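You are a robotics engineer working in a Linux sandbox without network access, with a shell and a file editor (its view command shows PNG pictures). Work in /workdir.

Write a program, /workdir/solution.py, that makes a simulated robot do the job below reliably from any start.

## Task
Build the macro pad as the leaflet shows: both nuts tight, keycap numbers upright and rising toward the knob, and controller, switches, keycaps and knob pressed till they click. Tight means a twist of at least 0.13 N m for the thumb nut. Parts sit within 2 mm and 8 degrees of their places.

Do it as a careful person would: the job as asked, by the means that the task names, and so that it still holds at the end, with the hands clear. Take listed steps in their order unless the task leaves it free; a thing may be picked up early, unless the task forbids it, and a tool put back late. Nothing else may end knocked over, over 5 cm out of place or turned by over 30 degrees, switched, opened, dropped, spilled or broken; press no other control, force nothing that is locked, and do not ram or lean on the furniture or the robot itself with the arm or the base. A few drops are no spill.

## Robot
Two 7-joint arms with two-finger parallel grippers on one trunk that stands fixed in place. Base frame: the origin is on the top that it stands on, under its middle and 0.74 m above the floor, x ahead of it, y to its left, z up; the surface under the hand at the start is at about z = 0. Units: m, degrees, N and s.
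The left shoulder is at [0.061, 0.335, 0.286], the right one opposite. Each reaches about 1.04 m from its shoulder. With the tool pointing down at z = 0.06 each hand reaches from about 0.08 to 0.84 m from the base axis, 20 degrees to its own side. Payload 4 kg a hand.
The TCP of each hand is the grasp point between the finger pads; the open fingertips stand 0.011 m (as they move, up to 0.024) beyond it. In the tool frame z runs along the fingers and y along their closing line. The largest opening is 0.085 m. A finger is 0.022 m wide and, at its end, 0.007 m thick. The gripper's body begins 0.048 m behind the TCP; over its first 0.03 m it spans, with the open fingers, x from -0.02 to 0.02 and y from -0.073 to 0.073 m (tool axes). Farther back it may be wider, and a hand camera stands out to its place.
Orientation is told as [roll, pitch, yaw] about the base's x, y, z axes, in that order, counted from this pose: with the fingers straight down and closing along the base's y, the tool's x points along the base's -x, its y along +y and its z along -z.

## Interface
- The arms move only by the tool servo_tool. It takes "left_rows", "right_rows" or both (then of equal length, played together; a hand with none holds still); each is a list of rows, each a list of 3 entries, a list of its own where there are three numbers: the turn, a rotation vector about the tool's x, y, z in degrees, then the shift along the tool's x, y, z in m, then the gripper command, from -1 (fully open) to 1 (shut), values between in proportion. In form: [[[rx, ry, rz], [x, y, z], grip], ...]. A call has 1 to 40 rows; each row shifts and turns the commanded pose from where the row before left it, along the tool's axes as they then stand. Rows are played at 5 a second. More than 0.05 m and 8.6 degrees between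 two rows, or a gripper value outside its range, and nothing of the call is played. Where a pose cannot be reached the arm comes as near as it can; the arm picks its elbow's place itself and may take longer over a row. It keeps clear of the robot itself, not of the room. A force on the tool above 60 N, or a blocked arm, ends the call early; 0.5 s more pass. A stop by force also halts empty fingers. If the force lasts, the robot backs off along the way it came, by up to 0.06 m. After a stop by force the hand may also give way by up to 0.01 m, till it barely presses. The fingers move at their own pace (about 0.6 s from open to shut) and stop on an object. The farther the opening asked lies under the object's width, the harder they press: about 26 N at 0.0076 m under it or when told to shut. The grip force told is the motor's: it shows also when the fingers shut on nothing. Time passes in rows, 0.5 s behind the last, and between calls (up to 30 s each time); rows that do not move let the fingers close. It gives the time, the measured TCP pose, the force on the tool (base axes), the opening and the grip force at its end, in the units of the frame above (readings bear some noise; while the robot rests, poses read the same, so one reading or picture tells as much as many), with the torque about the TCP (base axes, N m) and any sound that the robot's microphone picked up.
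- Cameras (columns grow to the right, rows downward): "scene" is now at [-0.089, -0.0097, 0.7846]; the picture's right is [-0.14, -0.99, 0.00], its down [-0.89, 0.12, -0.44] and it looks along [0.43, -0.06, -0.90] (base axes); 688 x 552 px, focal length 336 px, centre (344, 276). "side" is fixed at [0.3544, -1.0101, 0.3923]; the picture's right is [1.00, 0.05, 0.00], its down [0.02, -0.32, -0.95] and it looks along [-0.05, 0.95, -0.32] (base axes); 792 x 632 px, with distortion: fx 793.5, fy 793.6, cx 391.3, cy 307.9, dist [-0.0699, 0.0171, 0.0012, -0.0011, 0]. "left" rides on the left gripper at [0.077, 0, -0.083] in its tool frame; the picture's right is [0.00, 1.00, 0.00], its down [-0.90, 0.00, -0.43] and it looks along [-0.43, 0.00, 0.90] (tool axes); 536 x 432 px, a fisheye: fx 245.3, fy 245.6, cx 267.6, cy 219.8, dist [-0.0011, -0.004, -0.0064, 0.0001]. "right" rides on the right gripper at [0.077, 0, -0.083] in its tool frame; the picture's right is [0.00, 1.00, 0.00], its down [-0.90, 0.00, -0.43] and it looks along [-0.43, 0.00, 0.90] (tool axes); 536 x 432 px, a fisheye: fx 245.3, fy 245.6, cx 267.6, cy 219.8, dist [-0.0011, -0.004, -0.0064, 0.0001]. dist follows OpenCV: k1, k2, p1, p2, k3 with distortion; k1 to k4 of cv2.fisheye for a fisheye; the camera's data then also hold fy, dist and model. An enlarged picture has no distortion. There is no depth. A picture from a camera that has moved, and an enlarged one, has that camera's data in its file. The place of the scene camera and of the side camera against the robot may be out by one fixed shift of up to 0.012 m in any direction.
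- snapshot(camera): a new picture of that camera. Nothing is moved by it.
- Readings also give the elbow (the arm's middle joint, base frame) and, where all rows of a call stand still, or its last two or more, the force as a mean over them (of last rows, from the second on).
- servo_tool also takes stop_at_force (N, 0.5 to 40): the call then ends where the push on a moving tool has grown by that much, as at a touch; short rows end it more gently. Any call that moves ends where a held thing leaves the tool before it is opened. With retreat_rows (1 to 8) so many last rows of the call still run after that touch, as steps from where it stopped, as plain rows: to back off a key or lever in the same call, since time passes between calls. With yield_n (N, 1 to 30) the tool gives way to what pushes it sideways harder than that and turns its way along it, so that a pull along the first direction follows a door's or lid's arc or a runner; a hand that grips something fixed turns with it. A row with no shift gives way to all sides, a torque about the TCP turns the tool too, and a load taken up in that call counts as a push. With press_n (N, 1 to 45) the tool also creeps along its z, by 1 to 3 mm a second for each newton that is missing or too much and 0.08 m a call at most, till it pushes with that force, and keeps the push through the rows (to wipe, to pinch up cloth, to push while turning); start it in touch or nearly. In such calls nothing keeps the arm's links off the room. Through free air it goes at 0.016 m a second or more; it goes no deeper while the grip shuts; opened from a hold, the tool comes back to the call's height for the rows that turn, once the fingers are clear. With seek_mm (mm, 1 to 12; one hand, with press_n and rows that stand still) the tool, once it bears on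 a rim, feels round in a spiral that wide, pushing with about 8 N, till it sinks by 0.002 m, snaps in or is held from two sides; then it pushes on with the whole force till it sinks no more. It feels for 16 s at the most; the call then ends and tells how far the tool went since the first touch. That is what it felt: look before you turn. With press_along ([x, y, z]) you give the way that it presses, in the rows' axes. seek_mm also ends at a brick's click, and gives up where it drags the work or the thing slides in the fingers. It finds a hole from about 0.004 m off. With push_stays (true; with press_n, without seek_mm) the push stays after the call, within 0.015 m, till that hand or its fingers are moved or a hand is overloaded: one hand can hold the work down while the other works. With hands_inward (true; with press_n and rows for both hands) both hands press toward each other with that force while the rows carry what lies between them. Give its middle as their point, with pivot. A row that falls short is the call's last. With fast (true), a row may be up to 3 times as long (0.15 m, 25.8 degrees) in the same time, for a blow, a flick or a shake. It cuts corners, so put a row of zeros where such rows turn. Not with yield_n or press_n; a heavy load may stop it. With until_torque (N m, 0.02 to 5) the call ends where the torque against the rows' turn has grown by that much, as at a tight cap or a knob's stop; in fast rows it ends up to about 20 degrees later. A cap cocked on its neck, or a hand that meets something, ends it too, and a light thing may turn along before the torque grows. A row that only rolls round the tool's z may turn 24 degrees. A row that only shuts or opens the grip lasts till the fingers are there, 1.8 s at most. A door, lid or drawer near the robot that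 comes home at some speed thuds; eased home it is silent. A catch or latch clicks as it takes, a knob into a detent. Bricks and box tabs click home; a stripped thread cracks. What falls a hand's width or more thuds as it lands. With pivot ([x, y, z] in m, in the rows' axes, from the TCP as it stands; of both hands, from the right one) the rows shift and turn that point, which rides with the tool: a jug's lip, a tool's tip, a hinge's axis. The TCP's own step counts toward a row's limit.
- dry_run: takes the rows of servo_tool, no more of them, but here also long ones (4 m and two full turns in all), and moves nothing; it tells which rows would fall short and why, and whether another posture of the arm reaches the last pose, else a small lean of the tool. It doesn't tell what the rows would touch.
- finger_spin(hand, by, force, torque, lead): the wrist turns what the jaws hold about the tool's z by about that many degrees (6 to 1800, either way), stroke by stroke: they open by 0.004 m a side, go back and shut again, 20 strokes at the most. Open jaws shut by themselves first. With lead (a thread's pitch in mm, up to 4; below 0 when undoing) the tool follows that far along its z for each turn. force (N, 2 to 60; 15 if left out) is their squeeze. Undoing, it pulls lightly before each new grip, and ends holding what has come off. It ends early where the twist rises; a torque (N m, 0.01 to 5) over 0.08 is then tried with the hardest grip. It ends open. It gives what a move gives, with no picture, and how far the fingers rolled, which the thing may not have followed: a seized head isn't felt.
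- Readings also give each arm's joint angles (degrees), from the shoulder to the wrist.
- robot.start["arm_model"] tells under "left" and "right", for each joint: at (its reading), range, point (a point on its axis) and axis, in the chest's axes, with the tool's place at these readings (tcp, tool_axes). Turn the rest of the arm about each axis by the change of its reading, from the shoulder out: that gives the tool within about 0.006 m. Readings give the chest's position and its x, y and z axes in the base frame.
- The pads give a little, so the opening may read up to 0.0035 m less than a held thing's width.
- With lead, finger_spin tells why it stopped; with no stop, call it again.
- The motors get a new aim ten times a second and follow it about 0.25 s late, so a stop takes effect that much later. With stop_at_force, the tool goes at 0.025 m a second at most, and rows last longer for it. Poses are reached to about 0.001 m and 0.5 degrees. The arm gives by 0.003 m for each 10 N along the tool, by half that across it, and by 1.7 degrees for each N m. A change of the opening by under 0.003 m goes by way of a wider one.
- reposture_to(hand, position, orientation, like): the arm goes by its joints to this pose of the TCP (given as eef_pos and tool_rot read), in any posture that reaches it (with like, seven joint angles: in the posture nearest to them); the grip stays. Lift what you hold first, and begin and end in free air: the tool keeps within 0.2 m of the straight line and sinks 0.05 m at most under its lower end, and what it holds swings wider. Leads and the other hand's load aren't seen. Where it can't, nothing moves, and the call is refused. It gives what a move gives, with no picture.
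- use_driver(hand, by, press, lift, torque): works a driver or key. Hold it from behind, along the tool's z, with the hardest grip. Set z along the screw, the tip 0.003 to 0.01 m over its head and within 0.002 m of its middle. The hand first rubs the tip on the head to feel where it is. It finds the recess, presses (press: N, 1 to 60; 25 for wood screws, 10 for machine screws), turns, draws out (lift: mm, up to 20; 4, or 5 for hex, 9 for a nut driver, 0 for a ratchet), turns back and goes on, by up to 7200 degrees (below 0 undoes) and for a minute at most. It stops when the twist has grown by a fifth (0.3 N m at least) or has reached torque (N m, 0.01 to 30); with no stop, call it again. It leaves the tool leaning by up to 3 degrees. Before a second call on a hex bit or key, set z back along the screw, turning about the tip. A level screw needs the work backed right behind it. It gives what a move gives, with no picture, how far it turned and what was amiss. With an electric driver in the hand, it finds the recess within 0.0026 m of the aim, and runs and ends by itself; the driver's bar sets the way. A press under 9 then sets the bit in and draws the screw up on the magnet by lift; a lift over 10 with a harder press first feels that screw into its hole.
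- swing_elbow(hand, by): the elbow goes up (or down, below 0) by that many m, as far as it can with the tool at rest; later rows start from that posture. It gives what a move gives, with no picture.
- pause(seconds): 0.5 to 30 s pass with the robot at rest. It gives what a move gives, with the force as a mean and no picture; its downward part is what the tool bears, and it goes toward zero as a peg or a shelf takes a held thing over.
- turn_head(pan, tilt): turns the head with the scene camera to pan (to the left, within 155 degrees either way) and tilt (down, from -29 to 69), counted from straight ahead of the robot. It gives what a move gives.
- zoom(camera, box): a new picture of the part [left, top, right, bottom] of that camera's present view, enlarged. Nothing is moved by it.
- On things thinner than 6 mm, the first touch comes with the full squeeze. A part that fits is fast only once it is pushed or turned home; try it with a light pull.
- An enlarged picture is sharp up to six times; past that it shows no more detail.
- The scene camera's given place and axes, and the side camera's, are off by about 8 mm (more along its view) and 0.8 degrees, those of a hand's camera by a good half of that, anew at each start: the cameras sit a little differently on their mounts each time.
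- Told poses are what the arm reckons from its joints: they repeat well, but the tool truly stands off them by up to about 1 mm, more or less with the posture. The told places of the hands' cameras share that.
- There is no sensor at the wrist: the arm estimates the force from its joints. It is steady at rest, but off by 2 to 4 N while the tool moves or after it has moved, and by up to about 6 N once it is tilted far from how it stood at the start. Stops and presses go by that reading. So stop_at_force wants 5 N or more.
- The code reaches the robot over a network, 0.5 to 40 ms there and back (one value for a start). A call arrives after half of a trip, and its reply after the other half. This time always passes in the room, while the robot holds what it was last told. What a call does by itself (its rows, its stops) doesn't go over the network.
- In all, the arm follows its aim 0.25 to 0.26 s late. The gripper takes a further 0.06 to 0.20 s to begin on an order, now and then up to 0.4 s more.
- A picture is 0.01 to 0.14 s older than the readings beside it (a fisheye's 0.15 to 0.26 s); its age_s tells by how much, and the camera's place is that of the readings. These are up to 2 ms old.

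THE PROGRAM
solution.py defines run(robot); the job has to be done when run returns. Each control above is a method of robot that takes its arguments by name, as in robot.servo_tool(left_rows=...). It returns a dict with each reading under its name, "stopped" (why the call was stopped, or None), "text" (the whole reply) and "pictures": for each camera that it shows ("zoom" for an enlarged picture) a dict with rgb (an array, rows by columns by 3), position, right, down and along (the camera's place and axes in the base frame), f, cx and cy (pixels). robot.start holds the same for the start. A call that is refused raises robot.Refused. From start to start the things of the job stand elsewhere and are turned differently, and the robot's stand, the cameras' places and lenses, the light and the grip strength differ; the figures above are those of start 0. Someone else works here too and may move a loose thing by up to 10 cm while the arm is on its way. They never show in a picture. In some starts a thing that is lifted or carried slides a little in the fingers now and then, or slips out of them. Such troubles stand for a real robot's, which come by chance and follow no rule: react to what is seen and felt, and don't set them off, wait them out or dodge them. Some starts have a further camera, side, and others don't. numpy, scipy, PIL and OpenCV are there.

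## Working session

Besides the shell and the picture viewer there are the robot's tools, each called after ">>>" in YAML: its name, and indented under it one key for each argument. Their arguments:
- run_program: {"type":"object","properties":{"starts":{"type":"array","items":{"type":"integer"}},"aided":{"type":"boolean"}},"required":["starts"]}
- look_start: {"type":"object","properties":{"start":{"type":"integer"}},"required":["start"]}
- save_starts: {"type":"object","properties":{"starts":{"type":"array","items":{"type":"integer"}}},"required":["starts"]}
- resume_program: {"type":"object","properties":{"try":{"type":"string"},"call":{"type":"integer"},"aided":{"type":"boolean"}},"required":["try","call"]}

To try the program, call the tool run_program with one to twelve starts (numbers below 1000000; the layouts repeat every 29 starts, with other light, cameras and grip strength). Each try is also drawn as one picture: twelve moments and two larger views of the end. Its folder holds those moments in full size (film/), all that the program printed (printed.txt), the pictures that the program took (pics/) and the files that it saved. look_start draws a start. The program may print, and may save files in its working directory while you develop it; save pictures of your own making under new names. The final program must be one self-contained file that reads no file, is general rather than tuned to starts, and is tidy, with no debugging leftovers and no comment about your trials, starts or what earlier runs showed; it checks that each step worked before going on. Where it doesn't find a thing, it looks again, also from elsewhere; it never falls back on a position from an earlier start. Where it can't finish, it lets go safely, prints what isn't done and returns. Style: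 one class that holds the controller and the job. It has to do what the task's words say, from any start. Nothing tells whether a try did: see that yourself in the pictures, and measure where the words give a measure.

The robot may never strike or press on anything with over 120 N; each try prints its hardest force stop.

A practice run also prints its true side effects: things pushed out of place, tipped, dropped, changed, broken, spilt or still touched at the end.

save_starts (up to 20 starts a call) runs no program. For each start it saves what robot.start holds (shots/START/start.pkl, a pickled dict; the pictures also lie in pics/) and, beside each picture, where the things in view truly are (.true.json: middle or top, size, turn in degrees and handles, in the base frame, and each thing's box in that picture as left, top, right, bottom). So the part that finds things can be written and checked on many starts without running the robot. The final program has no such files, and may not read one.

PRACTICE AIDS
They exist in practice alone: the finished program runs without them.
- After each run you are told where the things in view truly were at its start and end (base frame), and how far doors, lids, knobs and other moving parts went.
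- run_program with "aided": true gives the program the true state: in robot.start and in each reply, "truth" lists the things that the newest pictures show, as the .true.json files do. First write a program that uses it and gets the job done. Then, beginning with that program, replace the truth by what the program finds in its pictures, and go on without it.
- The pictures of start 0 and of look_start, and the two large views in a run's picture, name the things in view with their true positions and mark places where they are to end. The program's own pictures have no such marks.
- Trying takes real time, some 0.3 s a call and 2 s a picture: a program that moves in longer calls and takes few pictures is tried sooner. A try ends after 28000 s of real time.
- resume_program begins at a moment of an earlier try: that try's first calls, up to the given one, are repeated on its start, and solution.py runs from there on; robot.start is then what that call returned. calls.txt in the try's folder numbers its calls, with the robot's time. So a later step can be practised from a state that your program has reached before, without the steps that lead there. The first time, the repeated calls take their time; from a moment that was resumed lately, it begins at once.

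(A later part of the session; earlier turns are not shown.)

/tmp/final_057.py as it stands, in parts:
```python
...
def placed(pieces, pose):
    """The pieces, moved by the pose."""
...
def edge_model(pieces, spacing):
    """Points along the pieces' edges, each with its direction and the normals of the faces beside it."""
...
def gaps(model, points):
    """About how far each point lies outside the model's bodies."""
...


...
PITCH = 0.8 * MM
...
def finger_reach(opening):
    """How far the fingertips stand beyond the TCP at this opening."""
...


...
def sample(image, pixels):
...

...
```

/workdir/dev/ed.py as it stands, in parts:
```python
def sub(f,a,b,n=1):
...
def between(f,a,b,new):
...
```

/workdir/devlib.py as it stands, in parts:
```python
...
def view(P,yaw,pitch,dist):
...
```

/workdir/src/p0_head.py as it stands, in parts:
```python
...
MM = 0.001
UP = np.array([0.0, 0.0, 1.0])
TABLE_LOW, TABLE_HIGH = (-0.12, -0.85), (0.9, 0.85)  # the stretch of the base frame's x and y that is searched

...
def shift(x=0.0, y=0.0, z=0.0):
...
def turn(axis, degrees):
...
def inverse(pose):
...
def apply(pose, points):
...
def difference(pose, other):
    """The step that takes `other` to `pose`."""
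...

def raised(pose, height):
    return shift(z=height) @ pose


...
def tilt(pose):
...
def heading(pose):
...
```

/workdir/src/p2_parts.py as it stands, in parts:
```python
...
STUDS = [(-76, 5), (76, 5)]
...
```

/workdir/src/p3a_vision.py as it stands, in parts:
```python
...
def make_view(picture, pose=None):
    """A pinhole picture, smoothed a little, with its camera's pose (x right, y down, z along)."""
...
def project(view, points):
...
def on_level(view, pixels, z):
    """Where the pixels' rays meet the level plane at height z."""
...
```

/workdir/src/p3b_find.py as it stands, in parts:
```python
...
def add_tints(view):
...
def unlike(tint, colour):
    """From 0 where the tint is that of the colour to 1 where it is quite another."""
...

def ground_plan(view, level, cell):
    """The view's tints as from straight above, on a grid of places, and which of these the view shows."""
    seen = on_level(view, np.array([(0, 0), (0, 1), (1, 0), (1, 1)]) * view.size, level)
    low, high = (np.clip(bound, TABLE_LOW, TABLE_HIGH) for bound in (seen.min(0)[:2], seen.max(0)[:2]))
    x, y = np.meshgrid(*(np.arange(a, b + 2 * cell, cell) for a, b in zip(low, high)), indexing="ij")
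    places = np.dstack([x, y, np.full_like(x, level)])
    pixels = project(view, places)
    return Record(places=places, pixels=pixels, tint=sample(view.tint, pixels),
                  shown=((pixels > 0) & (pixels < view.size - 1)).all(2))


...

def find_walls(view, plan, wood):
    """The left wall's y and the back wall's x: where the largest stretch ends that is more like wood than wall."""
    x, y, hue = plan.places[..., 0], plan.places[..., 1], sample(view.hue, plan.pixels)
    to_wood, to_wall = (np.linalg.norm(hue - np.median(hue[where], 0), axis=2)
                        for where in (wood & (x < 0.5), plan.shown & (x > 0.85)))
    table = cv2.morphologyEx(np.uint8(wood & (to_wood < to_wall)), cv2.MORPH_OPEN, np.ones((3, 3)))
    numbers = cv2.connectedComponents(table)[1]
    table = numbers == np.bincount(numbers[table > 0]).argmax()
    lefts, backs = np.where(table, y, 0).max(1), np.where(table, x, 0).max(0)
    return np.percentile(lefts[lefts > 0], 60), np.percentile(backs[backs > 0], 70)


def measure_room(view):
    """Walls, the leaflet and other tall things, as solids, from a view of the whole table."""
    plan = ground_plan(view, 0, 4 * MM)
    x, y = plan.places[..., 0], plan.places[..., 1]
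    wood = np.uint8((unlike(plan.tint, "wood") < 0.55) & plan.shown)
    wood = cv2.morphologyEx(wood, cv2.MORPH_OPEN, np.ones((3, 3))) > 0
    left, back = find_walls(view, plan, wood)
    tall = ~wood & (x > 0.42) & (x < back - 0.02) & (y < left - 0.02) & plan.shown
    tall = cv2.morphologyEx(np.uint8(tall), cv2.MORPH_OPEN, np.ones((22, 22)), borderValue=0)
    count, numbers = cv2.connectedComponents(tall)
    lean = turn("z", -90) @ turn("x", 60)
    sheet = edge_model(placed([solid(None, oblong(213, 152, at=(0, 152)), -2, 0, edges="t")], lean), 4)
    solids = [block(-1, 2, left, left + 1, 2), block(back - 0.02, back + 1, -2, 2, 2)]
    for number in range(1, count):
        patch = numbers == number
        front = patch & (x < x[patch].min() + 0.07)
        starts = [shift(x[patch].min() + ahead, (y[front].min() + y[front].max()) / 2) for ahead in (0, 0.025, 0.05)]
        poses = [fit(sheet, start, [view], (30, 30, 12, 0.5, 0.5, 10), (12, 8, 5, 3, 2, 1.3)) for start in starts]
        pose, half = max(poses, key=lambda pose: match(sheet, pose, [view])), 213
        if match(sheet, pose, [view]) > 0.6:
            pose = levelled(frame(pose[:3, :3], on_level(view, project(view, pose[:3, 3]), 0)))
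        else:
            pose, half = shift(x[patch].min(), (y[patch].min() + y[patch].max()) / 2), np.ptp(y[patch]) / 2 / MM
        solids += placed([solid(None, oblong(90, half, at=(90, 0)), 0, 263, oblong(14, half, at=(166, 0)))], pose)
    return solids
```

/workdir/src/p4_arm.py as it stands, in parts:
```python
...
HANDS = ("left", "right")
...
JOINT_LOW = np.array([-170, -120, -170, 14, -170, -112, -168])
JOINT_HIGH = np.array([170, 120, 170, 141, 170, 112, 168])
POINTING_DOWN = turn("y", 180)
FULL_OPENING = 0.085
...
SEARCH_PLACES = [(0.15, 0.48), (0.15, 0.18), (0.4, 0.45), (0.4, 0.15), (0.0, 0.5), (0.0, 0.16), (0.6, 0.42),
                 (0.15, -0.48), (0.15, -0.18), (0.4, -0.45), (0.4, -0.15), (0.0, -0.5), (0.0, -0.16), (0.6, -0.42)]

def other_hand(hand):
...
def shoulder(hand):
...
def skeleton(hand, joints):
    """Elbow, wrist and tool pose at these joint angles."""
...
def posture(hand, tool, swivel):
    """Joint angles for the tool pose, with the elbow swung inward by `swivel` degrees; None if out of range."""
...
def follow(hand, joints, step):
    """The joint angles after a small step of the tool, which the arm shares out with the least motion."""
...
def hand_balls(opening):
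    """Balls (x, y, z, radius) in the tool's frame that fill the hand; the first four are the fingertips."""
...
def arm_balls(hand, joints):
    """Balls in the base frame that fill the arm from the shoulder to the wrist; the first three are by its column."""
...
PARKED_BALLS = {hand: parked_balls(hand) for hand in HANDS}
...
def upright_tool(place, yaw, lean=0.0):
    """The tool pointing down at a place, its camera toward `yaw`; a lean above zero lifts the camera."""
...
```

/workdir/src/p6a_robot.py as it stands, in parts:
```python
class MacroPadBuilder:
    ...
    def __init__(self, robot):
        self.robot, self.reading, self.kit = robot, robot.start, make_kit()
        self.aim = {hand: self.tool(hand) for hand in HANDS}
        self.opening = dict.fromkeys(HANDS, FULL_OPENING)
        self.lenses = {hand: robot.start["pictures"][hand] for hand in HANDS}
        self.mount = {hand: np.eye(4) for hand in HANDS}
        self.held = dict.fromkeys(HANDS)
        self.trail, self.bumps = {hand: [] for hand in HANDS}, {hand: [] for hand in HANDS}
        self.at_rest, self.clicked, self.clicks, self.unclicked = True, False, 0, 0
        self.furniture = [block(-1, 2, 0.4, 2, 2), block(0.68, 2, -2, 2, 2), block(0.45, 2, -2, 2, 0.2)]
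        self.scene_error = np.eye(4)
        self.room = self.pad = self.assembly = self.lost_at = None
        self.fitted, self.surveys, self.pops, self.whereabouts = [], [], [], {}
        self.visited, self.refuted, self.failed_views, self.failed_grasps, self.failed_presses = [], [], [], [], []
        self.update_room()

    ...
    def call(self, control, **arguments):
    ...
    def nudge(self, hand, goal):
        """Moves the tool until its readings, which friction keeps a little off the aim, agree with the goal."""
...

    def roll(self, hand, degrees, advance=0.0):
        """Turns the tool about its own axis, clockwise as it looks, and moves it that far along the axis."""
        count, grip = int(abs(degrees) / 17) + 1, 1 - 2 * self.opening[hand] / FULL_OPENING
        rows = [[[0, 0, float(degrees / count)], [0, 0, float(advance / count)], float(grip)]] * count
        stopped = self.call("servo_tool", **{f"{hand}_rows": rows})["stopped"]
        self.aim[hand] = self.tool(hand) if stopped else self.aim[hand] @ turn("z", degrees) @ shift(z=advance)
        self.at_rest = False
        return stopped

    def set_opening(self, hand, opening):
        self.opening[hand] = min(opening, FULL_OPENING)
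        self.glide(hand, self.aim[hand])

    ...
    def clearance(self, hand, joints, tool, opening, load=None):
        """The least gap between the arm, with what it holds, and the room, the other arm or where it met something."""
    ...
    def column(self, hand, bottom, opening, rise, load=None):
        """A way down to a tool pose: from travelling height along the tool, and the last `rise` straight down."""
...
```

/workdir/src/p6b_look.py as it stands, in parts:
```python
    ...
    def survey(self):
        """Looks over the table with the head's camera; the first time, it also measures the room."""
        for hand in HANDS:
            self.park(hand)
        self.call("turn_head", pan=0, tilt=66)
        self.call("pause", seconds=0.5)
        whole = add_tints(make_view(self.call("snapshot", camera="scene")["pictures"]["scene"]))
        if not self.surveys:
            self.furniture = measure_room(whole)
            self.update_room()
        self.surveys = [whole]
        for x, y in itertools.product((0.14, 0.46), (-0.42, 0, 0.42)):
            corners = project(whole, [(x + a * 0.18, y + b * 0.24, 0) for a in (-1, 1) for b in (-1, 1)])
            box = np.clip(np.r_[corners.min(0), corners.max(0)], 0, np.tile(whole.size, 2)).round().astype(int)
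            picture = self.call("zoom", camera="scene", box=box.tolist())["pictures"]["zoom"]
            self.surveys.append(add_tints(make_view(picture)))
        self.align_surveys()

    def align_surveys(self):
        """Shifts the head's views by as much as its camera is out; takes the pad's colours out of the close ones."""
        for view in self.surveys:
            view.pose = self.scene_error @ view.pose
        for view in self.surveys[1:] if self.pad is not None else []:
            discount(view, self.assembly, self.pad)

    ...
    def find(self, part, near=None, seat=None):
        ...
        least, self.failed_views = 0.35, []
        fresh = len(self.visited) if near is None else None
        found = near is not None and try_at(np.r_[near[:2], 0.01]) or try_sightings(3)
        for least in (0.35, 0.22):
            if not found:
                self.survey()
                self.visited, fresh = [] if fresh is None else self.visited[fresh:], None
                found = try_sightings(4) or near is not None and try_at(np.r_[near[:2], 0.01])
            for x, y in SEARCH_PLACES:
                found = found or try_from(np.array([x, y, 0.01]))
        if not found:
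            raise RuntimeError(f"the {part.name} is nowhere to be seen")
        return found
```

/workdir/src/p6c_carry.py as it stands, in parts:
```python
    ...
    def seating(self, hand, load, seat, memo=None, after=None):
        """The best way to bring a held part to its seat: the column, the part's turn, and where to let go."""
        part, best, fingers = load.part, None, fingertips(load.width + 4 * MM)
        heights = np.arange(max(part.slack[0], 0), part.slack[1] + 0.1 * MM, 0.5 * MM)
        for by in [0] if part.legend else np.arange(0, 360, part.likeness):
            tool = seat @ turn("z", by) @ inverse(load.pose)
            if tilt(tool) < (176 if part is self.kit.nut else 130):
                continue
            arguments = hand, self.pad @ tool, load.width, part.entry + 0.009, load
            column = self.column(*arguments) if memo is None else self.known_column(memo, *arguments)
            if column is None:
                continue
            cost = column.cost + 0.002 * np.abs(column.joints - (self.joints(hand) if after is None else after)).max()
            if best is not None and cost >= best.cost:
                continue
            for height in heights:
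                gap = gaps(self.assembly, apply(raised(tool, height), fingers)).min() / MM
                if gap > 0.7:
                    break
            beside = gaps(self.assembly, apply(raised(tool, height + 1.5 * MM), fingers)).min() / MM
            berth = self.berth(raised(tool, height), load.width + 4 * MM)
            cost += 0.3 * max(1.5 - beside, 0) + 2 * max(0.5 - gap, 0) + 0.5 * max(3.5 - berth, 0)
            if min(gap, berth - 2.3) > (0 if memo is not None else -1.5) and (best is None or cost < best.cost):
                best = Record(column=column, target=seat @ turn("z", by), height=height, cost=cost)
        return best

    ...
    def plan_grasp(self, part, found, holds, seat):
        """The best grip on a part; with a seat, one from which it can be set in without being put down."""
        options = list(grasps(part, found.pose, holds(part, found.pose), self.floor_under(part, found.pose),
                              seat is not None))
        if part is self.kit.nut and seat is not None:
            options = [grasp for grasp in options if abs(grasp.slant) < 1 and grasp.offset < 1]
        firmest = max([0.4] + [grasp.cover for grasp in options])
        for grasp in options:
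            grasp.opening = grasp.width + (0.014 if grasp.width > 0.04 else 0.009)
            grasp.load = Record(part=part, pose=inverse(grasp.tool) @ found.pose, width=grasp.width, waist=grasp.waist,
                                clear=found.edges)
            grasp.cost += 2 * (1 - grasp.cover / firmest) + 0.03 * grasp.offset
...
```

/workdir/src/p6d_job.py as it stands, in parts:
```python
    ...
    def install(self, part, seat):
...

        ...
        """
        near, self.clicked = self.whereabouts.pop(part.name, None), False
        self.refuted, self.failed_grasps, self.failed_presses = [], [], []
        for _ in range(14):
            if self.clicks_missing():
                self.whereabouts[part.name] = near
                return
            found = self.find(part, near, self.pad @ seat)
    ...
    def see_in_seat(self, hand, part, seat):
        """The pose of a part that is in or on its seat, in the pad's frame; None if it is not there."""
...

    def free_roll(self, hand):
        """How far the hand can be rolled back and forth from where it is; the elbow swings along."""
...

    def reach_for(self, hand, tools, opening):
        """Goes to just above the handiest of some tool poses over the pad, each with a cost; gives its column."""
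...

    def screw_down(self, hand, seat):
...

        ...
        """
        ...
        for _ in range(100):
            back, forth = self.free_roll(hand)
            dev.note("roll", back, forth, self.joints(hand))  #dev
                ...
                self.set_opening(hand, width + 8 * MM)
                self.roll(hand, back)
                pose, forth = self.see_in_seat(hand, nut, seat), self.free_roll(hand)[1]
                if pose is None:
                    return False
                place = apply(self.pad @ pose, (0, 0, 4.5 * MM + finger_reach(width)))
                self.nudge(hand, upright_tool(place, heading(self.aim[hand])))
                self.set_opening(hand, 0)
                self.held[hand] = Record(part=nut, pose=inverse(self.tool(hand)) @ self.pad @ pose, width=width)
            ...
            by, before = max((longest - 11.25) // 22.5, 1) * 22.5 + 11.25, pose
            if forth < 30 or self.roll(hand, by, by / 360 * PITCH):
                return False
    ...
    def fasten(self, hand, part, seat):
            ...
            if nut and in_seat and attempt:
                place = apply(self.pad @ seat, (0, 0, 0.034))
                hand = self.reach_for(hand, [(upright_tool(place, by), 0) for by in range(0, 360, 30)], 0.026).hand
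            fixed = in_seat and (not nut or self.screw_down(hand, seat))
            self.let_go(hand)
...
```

View /workdir/runs/057_start22/film.png

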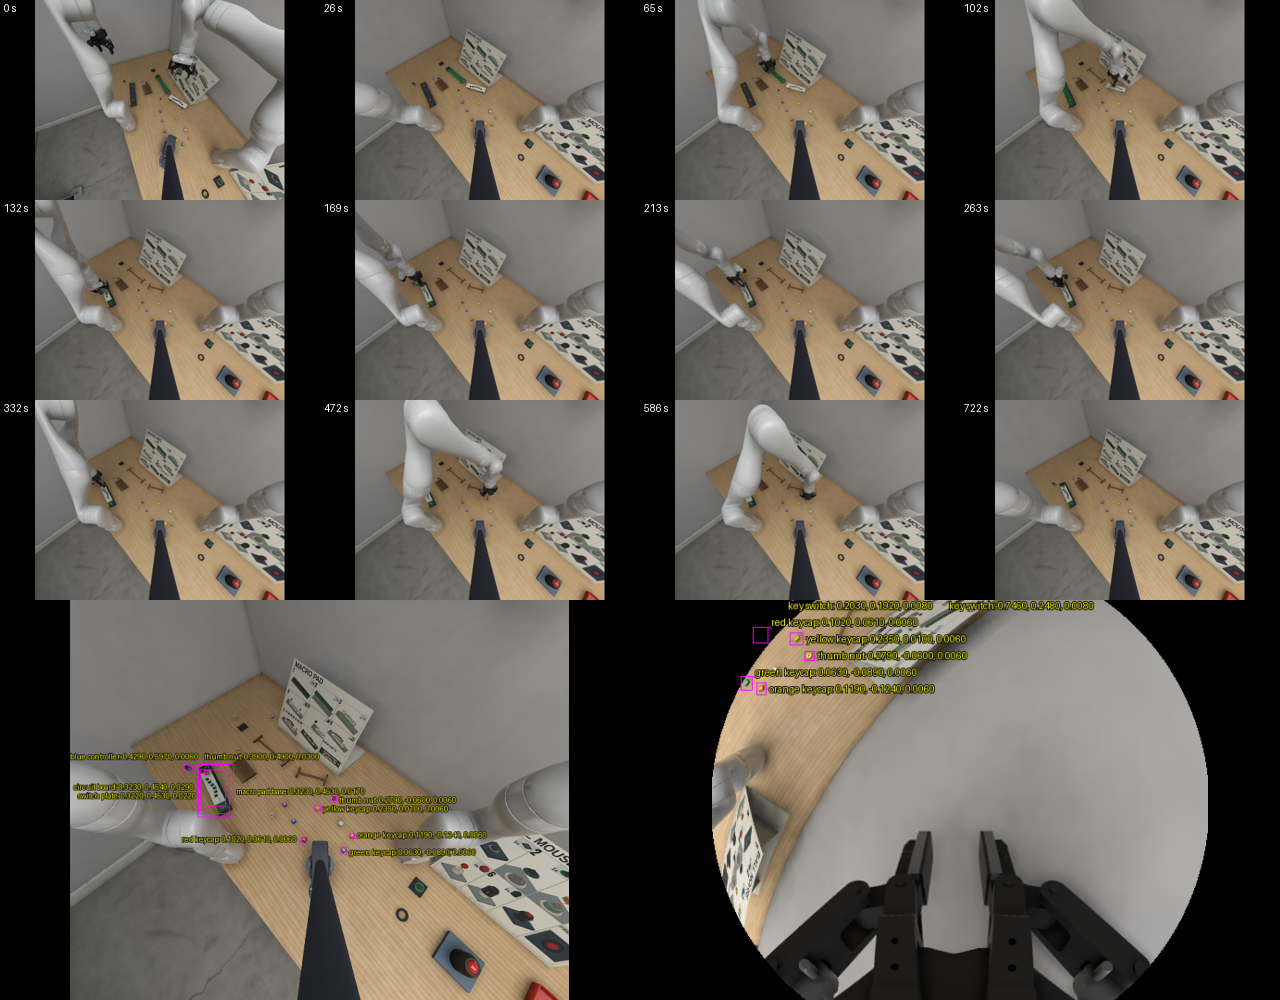

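```bash
cd /workdir; export OMP_NUM_THREADS=1; ls runs/057_start22/pics | grep scene; cat > dev/t22.py <<'E'
import json,sys,numpy as np,cv2
sys.path.insert(0,'/workdir')
import glob
exec(''.join(l for f in sorted(glob.glob('/workdir/src/p*.py')) for l in open(f) if not l.rstrip().endswith('#dev')))
def load(p):
    d=json.load(open(p[:-4]+'.json')); d['rgb']=cv2.imread(p)[:,:,::-1].copy(); return d
def draw_room(view,solids,rgb):
    im=np.ascontiguousarray(rgb[:,:,::-1])
    for s in solids:
        for starts,ends,*_ in s.lines:
            for a,b in zip(starts,ends):
                for z in (None,0):
                    pts=np.linspace(a,b,200).copy()
                    if z is not None: pts[:,2]=0
                    if pts[0,2]>1: continue
                    ok=apply(inverse(view.pose),pts)[:,2]>0.05
                    for p in project(view,pts[ok]):
                        if abs(p).max()<3000: cv2.circle(im,(int(p[0]),int(p[1])),1,(0,0,255) if z is None else (255,0,0),-1)
    return im
if __name__=='__main__':
    p=glob.glob('/workdir/runs/057_start22/pics/011_scene.png')[0]; d=load(p); print({k:v for k,v in d.items() if k!='rgb'})
E
python3 dev/t22.py
```

```text
000_scene.json
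000_scene.png
014_scene.json
014_scene.pngTraceback (most recent call last):
  File "/workdir/dev/t22.py", line 21, in <module>
    p=glob.glob('/workdir/runs/057_start22/pics/011_scene.png')[0]; d=load(p); print({k:v for k,v in d.items() if k!='rgb'})
      ~~~~~~~~~~~~~~~~~~~~~~~~~~~~~~~~~~~~~~~~~~~~~~~~~~~~~~~~~^^^
IndexError: list index out of range
```

```bash
cd /workdir; export OMP_NUM_THREADS=1; cat runs/057_start22/pics/014_scene.json; echo; sed -i '/^if __name__/,$d' dev/t22.py; cat > /tmp/a.py <<'E'
exec(open('/workdir/dev/t22.py').read())
d=load('/workdir/runs/057_start22/pics/014_scene.png')
v=add_tints(make_view(d)); solids=measure_room(v)
for s in solids: print(np.round(s.corners.min(0),2),np.round(s.corners.max(0),2))
cv2.imwrite('/tmp/m.png',cv2.resize(draw_room(v,solids,d['rgb']),None,fx=1.6,fy=1.6))
E
python3 /tmp/a.py; cat dev/t_wall.py | head -30; ls runs/*/pics/014_scene.png | wc -l
```

```text
{"position": [-0.0915, 0.0001, 0.7822], "right": [0.0005, -1.0, 0.0], "down": [-0.9138, -0.0005, -0.4062], "along": [0.4062, 0.0002, -0.9138], "f": 278.9, "cx": 344.0, "cy": 276.0, "age_s": 0.077}
[-1.    0.69  0.  ] [2.   1.69 2.  ]
[ 0.8 -2.   0. ] [1.82 2.   2.  ]
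[ 0.42 -0.85  0.  ] [0.6  0.21 0.26]
exec(open('/workdir/dev/off.py').read())
import json
from PIL import Image
def pic(run,name):
    d=json.load(open(f'{run}/pics/{name}.json')); d=d.get('camera',d)
    d['rgb']=np.array(Image.open(f'{run}/pics/{name}.png').convert('RGB')); return d
if __name__=='__main__':
    p=pic('runs/032_start45','014_scene'); print({k:v for k,v in p.items() if k!='rgb'})
    v=add_tints(make_view(p)); kit=make_kit()
    room=measure_room(v)
    for s in room: print(s.corners.min(0),s.corners.max(0))
    for s in spots(kit.base,v)[:6]: print(s)
    for px in [(108,122),(60,243),(0,400),(20,345)]: print(px,on_level(v,np.array(px,float),0))
    b=ob('runs/032_start45/state_49.pkl')
    for s in spots(kit.base,v)[:6]: print(b.credit(kit.base,s.place,v))
    whole = Record(**{**vars(kit.base), "model": b.assembly})
    for s in spots(whole,v)[:6]: print(s)
101
```

View /tmp/m.png

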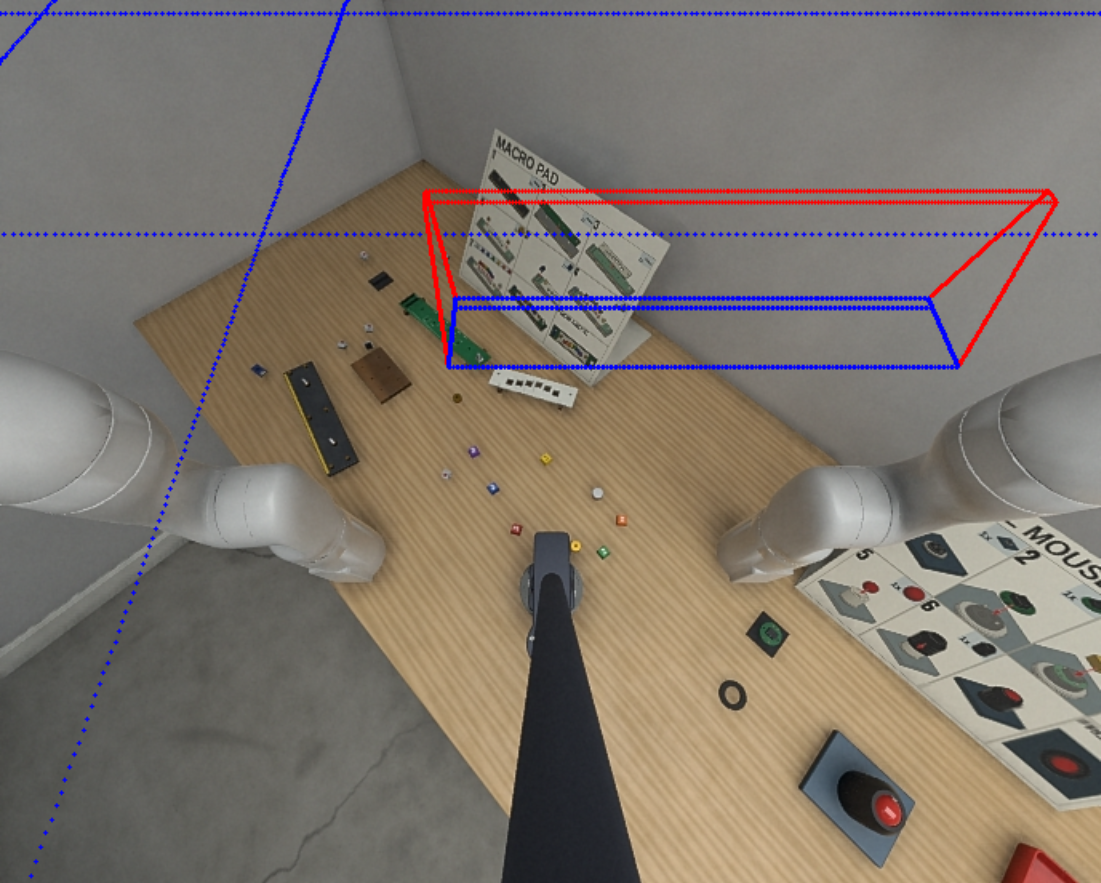

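```bash
cd /workdir; export OMP_NUM_THREADS=1; cat dev/off.py; cat > /tmp/a.py <<'E'
exec(open('/workdir/dev/t22.py').read())
d=load('/workdir/runs/057_start22/pics/014_scene.png')
v=add_tints(make_view(d))
P=[on_level(v,np.array(p,float),0) for p in [(266,100),(519,288),(84,201),(317,511)]]; print(np.round(P,3))
a=P[1]-P[0]; h=np.degrees(np.arctan2(a[1],a[0]))+90; print(h); R=turn('z',-h); print(np.round(apply(R,P),3))
for hand in HANDS:
    B=PARKED_BALLS[hand]; print(hand,'parked max x in bench frame',(apply(R,B[:,:3])[:,0]+B[:,3]).max(), apply(R,shoulder(hand)))
pad=shift(0.323,0.453)@turn('z',-147)
for hand in HANDS:
  for st in STUDS:
    p=apply(pad,(st[0]*MM,st[1]*MM,0.04)); print(hand,np.round(p,3),np.linalg.norm((p-shoulder(hand))[:2]))
    for lean in (0,):
      for sw in (0,15,30,50,-30):
        js=[posture(hand,upright_tool(p,yaw,lean),sw) for yaw in range(0,360,60)]
        js=[j for j in js if j is not None]
        if js:
            j=js[0]; b=arm_balls(hand,j)[3:]; hb=hand_balls(0.02); hb[:,:3]=apply(skeleton(hand,j)[2],hb[:,:3]); b=np.vstack([b,hb]); o=PARKED_BALLS[other_hand(hand)]
            ap=(np.linalg.norm(b[:,None,:3]-o[:,:3],axis=2)-o[:,3]).min(1)-b[:,3]
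            print('   ',sw,len(js),np.round(j),'other arm gap',round(ap.min(),3))
E
python3 /tmp/a.py; python3 mont.py /tmp/m.png 3 0.62 $(for s in 20 21 23 24 25 26 27 28 203; do ls runs/057_start$s/film/11_*; done)
```

```text
# offline builder from a state pkl
import sys,pickle,glob,time
sys.path.insert(0,'/workdir')
exec(open('/workdir/solution.py').read())
exec(open('/workdir/dev/lib.py').read()) if 0 else None
np.set_printoptions(precision=3,suppress=True,linewidth=170)
dev.note=lambda *a: None
def ob(path):
    d=pickle.load(open(path,'rb'))
    b=MacroPadBuilder.__new__(MacroPadBuilder); b.kit=make_kit(); d.setdefault('failed_views',[]); d.setdefault('trail',{h:[] for h in HANDS}); d.setdefault('bumps',{h:[] for h in HANDS}); d.setdefault('clicks',0); d.setdefault('unclicked',0); vars(b).update(d); b.fitted=[]
    parts={p.name:p for p,_ in b.remaining()}
    b.fitted=[(parts[n],seat) for n,seat in d['fitted']]
    b.surveys=[add_tints(make_view(dict(rgb=v.rgb,f=v.f,cx=v.centre[0]+.5,cy=v.centre[1]+.5),v.pose)) for v in d['surveys']]
    b.reading={}
    for h in HANDS: b.reading.update({f'{h}_width':0.03,f'{h}_joint angles':PARKED})
    b.update_room(); b.update_assembly(); return b
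def dbg(path):
    d=pickle.load(open(path,'rb')); rgb=cv2.imdecode(d['png'],1)
    v=add_tints(make_view(dict(rgb=rgb,f=d['f'],cx=d['centre'][0]+.5,cy=d['centre'][1]+.5),d['pose'])); v.poses=d['poses']; v.d=d
    return v
[[ 1.074  0.331  0.   ]
 [ 0.215 -0.528  0.   ]
 [ 0.54   0.904  0.   ]
 [-0.319  0.059  0.   ]]
-45.00944044161244
[[ 0.526  0.994  0.   ]
 [ 0.526 -0.221  0.   ]
 [-0.258  1.021  0.   ]
 [-0.267 -0.184  0.   ]]
left parked max x in bench frame 0.09245406576925366 [-0.19096427  0.27574018  0.2858    ]
right parked max x in bench frame 0.5592214301082576 [ 0.2758031  -0.19087339  0.2858    ]
left [0.389 0.49  0.04 ] 0.3663456044315857
    0 6 [-26.  34.   0. 121.   0.  25.  26.] other arm gap 0.613
    15 5 [ -8.  36.  25. 121. -32.  29.  57.] other arm gap 0.543
    30 6 [  6.  43.  47. 121. -52.  39.  77.] other arm gap 0.486
    50 6 [ 17.  55.  67. 121. -67.  55.  90.] other arm gap 0.446
    -30 6 [-58.  43. -47. 121.  52.  39. -25.] other arm gap 0.688
left [0.262 0.407 0.04 ] 0.21631127996637034
right [0.389 0.49  0.04 ] 0.8838959577521619
right [0.262 0.407 0.04 ] 0.7645764553656763
```

View /tmp/m.png

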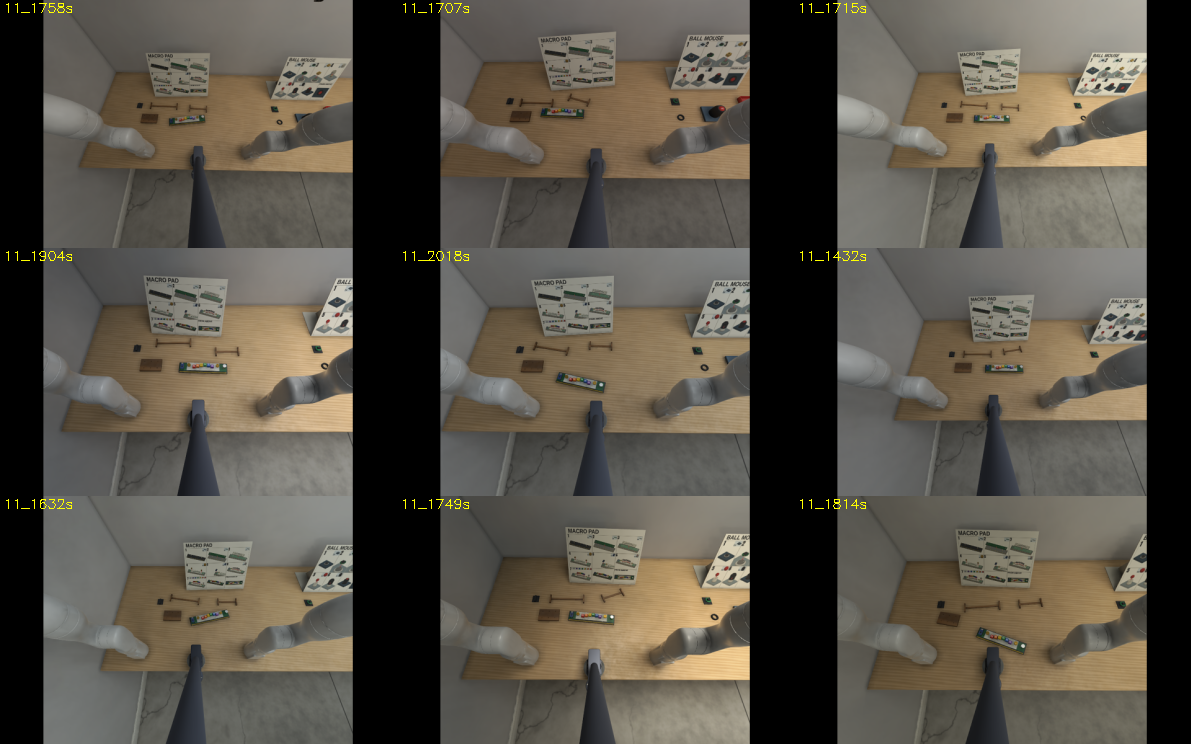

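```bash
cd /workdir; export OMP_NUM_THREADS=1; cp -r src /tmp/src_057; python3 - <<'E'
exec(open('/workdir/dev/ed.py').read())
f='src/p3b_find.py'
sub(f,'def ground_plan(view, level, cell):','def ground_plan(view, level, cell, bounds=SEARCHED):')
sub(f,'np.clip(bound, TABLE_LOW, TABLE_HIGH)','np.clip(bound, *bounds)')
sub('src/p0_head.py',"TABLE_LOW, TABLE_HIGH = (-0.12, -0.85), (0.9, 0.85)  # the stretch of the base frame's x and y that is searched",
 "SEARCHED = (-0.12, -0.85), (0.9, 0.85)  # the least and the greatest x and y at which parts are looked for")
between(f,'def find_walls(','    tall = cv2.morphologyEx(np.uint8(tall)','''def find_table(view):
    """A plan of the view, where it shows wood, and the largest stretch of that which is more like wood than wall."""
    plan = ground_plan(view, 0, 4 * MM, ((-0.12, -0.85), (0.9, 1.15)))
    x, hue = plan.places[..., 0], sample(view.hue, plan.pixels)
    wood = np.uint8((unlike(plan.tint, "wood") < 0.55) & plan.shown)
    wood = cv2.morphologyEx(wood, cv2.MORPH_OPEN, np.ones((3, 3))) > 0
    to_wood, to_wall = (np.linalg.norm(hue - np.median(hue[where], 0), axis=2)
                        for where in (wood & (x < 0.5), plan.shown & (x > 0.85)))
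    table = cv2.morphologyEx(np.uint8(wood & (to_wood < to_wall)), cv2.MORPH_OPEN, np.ones((3, 3)))
    numbers = cv2.connectedComponents(table)[1]
    return plan, wood, numbers == np.bincount(numbers[table > 0]).argmax()


def measure_room(view):
    """The two walls, the leaflet and other tall things, as solids, from a view of the whole table.

    They are measured in the table's own axes, whose x is the way in which it is narrowest.
    """
    plan, _, table = find_table(view)
    facing = min((turn("z", by) for by in range(-60, 61)),
                 key=lambda axes: np.ptp(np.percentile(plan.places[table] @ axes[:3, 0], (0.5, 99.5))))
    view = Record(**{**vars(view), "pose": inverse(facing) @ view.pose})
    plan, wood, table = find_table(view)
    x, y = plan.places[..., 0], plan.places[..., 1]
    lefts, backs = np.where(table, y, 0).max(1), np.where(table, x, 0).max(0)
    left, back = np.percentile(lefts[lefts > 0], 60), np.percentile(backs[backs > 0], 70)
    tall = ~wood & (x > min(back - 0.25, 0.42)) & (x < back - 0.02) & (y < left - 0.02) & plan.shown
''')
sub(f,'''at=(166, 0)))], pose)
    return solids''','''at=(166, 0)))], pose)
    return placed(solids, facing)''')
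f='src/p6b_look.py'
sub(f,'''        for x, y in itertools.product((0.14, 0.46), (-0.42, 0, 0.42)):
''','''        for x, y in self.within_walls(itertools.product((0.14, 0.46, 0.78), (-0.42, 0, 0.42))):
''')
sub(f,'''            for x, y in SEARCH_PLACES:
''','''            for x, y in self.within_walls(SEARCH_PLACES):
''')
sub(f,'''    def align_surveys(self):''','''    def within_walls(self, places):
        walls = edge_model(self.furniture[:2], 1000)
        return [(x, y) for x, y in places if gaps(walls, np.array([(x, y, 0.1)]))[0] > 0]

    def align_surveys(self):''')
sub('src/p4_arm.py','''(0.0, -0.16), (0.6, -0.42)]''','''(0.0, -0.16), (0.6, -0.42),
                 (0.76, 0.3), (0.76, -0.3)]''')
f='src/p6a_robot.py'
between(f,'    def roll(','    def set_opening','''    def roll(self, hand, axis, degrees, advance=0.0):
        """Turns the tool about the z of a pose in its own frame, and moves it that far along that z."""
        count = min(int(abs(degrees) / (17 if tilt(axis) < 1 else 5)) + 1, 40)
        step = difference(screw(axis, degrees / count, advance / count), np.eye(4))
        row = [np.degrees(step[3:]).tolist(), step[:3].tolist(), float(1 - 2 * self.opening[hand] / FULL_OPENING)]
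        stopped = self.call("servo_tool", **{f"{hand}_rows": [row] * count})["stopped"]
        self.aim[hand] = self.tool(hand) if stopped else self.aim[hand] @ screw(axis, degrees, advance)
        self.at_rest = False
        return stopped

''')
sub(f,'self.at_rest, self.clicked, self.clicks, self.unclicked = True, False, 0, 0','self.at_rest, self.clicked, self.clicks, self.unclicked, self.stud_lean = True, False, 0, 0, 0')
sub('src/p0_head.py','def raised(pose, height):','''def screw(axis, degrees, advance=0.0):
    """The motion that turns about the z of a pose and goes along it."""
    return axis @ turn("z", degrees) @ shift(z=advance) @ inverse(axis)


def raised(pose, height):''')
f='src/p6c_carry.py'
sub(f,'if tilt(tool) < (176 if part is self.kit.nut else 130):','if tilt(tool) < (176 - self.stud_lean if part is self.kit.nut else 130):')
sub(f,'if abs(grasp.slant) < 1 and grasp.offset < 1]','if abs(abs(grasp.slant) - self.stud_lean) < 1 and grasp.offset < 1]')
f='src/p6d_job.py'
sub(f,'''        self.refuted, self.failed_grasps, self.failed_presses = [], [], []
''','''        self.refuted, self.failed_grasps, self.failed_presses = [], [], []
        if part is self.kit.nut:
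            upright = itertools.product(HANDS, self.over_stud(seat, 0))
            self.stud_lean = 0 if any(self.column(hand, tool, 0.026, 0.015) for hand, tool in upright) else 20
''')
between(f,'    def free_roll(','    def reach_for','''    def over_stud(self, seat, lean):
        """Tool poses with the fingertips just over a stud. It takes a lean where that is too near or too far."""
        return [upright_tool(apply(self.pad @ seat, (0, 0, 0.01)), by, signed) @ shift(z=-0.024)
                for by in range(0, 360, 30) for signed in {lean, -lean}]

    def stud_axis(self, hand, seat):
        """A pose in the tool's frame whose z runs down the stud; an upright tool simply rolls."""
        return inverse(self.aim[hand]) @ self.pad @ seat @ POINTING_DOWN if self.stud_lean else np.eye(4)

    def free_roll(self, hand, seat):
        """How far the hand can be turned back and forth round a stud from where it is; the elbow swings along."""
        limits, axis = [], self.stud_axis(hand, seat)
        for way in (-5, 5):
            joints, by = self.joints(hand), 0
            while abs(by) < 300:
                tool, turned = (self.aim[hand] @ screw(axis, by + more) for more in (0, way))
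                before, joints = joints, follow(hand, joints, difference(turned, tool))
                beyond = np.maximum(JOINT_LOW - joints, joints - JOINT_HIGH) > 0
                beyond[2] = abs(joints[2]) > 50
                strained = (beyond & (np.abs(joints) > np.abs(before))).any() or joints[3] < min(before[3] - 1, 22)
                gap = self.clearance(hand, joints, turned, 0.03)
                if strained or gap < min(self.clearance(hand, before, tool, 0.03), 0.003):
                    break
                by += way
            limits.append(by)
        return limits

''')
sub(f,'back, forth = self.free_roll(hand)','back, forth = self.free_roll(hand, seat)')
sub(f,'''                self.roll(hand, back)
                pose, forth = self.see_in_seat(hand, nut, seat), self.free_roll(hand)[1]
''','''                self.roll(hand, self.stud_axis(hand, seat), back)
                pose, forth = self.see_in_seat(hand, nut, seat), self.free_roll(hand, seat)[1]
''')
sub(f,'''                place = apply(self.pad @ pose, (0, 0, 4.5 * MM + finger_reach(width)))
                self.nudge(hand, upright_tool(place, heading(self.aim[hand])))
''','''                tips = apply(self.pad @ pose, (0, 0, (4.5 + 0.05 * self.stud_lean) * MM))
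                lean = self.stud_lean * np.sign(self.aim[hand][2, 0])
                self.nudge(hand, upright_tool(tips, heading(self.aim[hand]), lean) @ shift(z=-finger_reach(width)))
''')
sub(f,'self.roll(hand, by, by / 360 * PITCH)','self.roll(hand, self.stud_axis(hand, seat), by, by / 360 * PITCH)')
sub(f,'''                place = apply(self.pad @ seat, (0, 0, 0.034))
                hand = self.reach_for(hand, [(upright_tool(place, by), 0) for by in range(0, 360, 30)], 0.026).hand
''','''                hand = self.reach_for(hand, [(tool, 0) for tool in self.over_stud(seat, self.stud_lean)], 0.026).hand
''')
E
grep -n "self.roll(\|free_roll(\|TABLE_LOW\|find_walls" src/*.py | cut -c1-150
cat > /tmp/a.py <<'E'
exec(open('/workdir/dev/t22.py').read())
print('lean sign',upright_tool((0,0,0),30,20)[2,0], heading(upright_tool((0,0,0),30,20)))
old={}; exec(open('/tmp/final_057.py').read(),old)
def desc(S): 
    out=[]
    n=S[0].planes[:,:]; 
    a=S[1].planes[3]; l=S[0].planes[0]
    s=f"hd {np.degrees(np.arctan2(-a[1],-a[0])):.0f} back {a[3]:.3f} left {l[3]:.3f}" if abs(a[0])>0.5 and a[0]<0 else str(np.round(S[1].planes[:4],2))+str(np.round(S[0].planes[:4],2))
    return s,[np.round(np.r_[x.corners.min(0)[:2],x.corners.max(0)[:2]],2).tolist() for x in S[2:]]
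import re
for p in sorted(glob.glob('/workdir/runs/05[47]_*/pics/014_scene.png'))+sorted(glob.glob('/workdir/runs/04[12]_*/pics/014_scene.png')):
    d=load(p); v=add_tints(make_view(d)); A=old['measure_room'](v); B=measure_room(v)
    def walls(S):
        m0,m1=edge_model(S[:1],1000),edge_model(S[1:2],1000); o=np.array([[0,0,0.5]]); e=np.array([[0,0.1,0.5]])
        return round(gaps(m0,o)[0],3),round(gaps(m1,o)[0],3),round(float(np.degrees(np.arcsin((gaps(m1,o)-gaps(m1,e))[0]/0.1))))
    dd=max([np.abs(a.corners-b.corners).max() for a,b in zip(A[2:],B[2:])] or [0])
    print(p.split('/')[3],*map(float,walls(A)[:2]),'|',*map(float,walls(B)),len(A),len(B),round(dd,3))
    if 'start22/' in p: cv2.imwrite('/tmp/m.png',cv2.resize(draw_room(v,B,d['rgb']),None,fx=1.6,fy=1.6))
E
python3 /tmp/a.py
```

```text
src/p6d_job.py:207:    def free_roll(self, hand, seat):
src/p6d_job.py:252:            back, forth = self.free_roll(hand, seat)
src/p6d_job.py:259:                self.roll(hand, self.stud_axis(hand, seat), back)
src/p6d_job.py:260:                pose, forth = self.see_in_seat(hand, nut, seat), self.free_roll(hand, seat)[1]
src/p6d_job.py:271:            if forth < 30 or self.roll(hand, self.stud_axis(hand, seat), by, by / 360 * PITCH):
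lean sign 0.3420201433256686 30.00000000000001
054_start204 0.634 0.724 | 0.626 0.716 1.0 4 4 0.012
054_start205 0.578 0.648 | 0.574 0.64 1.0 4 4 0.011
054_start207 0.718 0.736 | 0.718 0.736 0.0 4 4 0.0
054_start208 0.574 0.7 | 0.574 0.7 0.0 4 4 0.0
054_start210 0.542 0.716 | 0.55 0.724 -1.0 3 4 0.0
054_start213 0.43 0.708 | 0.422 0.708 1.0 3 3 0.0
054_start214 0.63 0.74 | 0.622 0.732 1.0 4 4 0.848
054_start216 0.742 0.728 | 0.75 0.732 -1.0 4 4 0.012
054_start218 0.714 0.704 | 0.706 0.7 1.0 4 4 0.012
054_start219 0.758 0.732 | 0.766 0.736 -1.0 4 4 0.012
054_start222 0.634 0.736 | 0.626 0.728 1.0 4 4 0.012
057_start20 0.73 0.7 | 0.742 0.712 -2.0 4 4 0.919
057_start203 0.574 0.676 | 0.574 0.676 0.0 4 4 0.0
057_start21 0.822 0.74 | 0.822 0.74 0.0 4 4 0.0
057_start22 0.694 0.801 | 1.0 0.504 -41.0 3 4 0.753
057_start23 0.658 0.744 | 0.658 0.744 0.0 4 4 0.0
057_start24 0.626 0.72 | 0.626 0.72 0.0 4 4 0.0
057_start26 0.566 0.712 | 0.566 0.712 0.0 4 4 0.0
057_start27 0.542 0.708 | 0.542 0.708 0.0 4 4 0.0
057_start28 0.65 0.712 | 0.658 0.716 -1.0 4 4 0.012
041_start145 0.582 0.664 | 0.582 0.664 0.0 4 4 0.0
041_start146 0.622 0.728 | 0.622 0.728 0.0 4 4 0.0
041_start147 0.586 0.676 | 0.586 0.676 0.0 4 4 0.0
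041_start148 0.566 0.656 | 0.57 0.652 -1.0 4 4 0.011
041_start149 0.734 0.72 | 0.734 0.72 0.0 4 4 0.0
041_start150 0.598 0.7 | 0.598 0.7 0.0 4 4 0.0
041_start151 0.742 0.7 | 0.742 0.7 0.0 4 4 0.0
041_start152 0.554 0.752 | 0.546 0.748 1.0 3 3 0.0
041_start159 0.686 0.664 | 0.686 0.664 0.0 4 4 0.0
042_start148 0.566 0.652 | 0.57 0.652 -1.0 4 4 0.011
042_start155 0.416 0.732 | 0.41 0.732 1.0 3 3 0.0
042_start156 0.614 0.724 | 0.606 0.716 1.0 4 4 0.012
042_start157 0.77 0.66 | 0.77 0.66 0.0 4 4 0.0
042_start160 0.722 0.708 | 0.722 0.708 0.0 4 4 0.0
042_start179 0.598 0.744 | 0.598 0.744 0.0 4 4 0.0
042_start181 0.542 0.724 | 0.542 0.724 0.0 3 3 0.0
```

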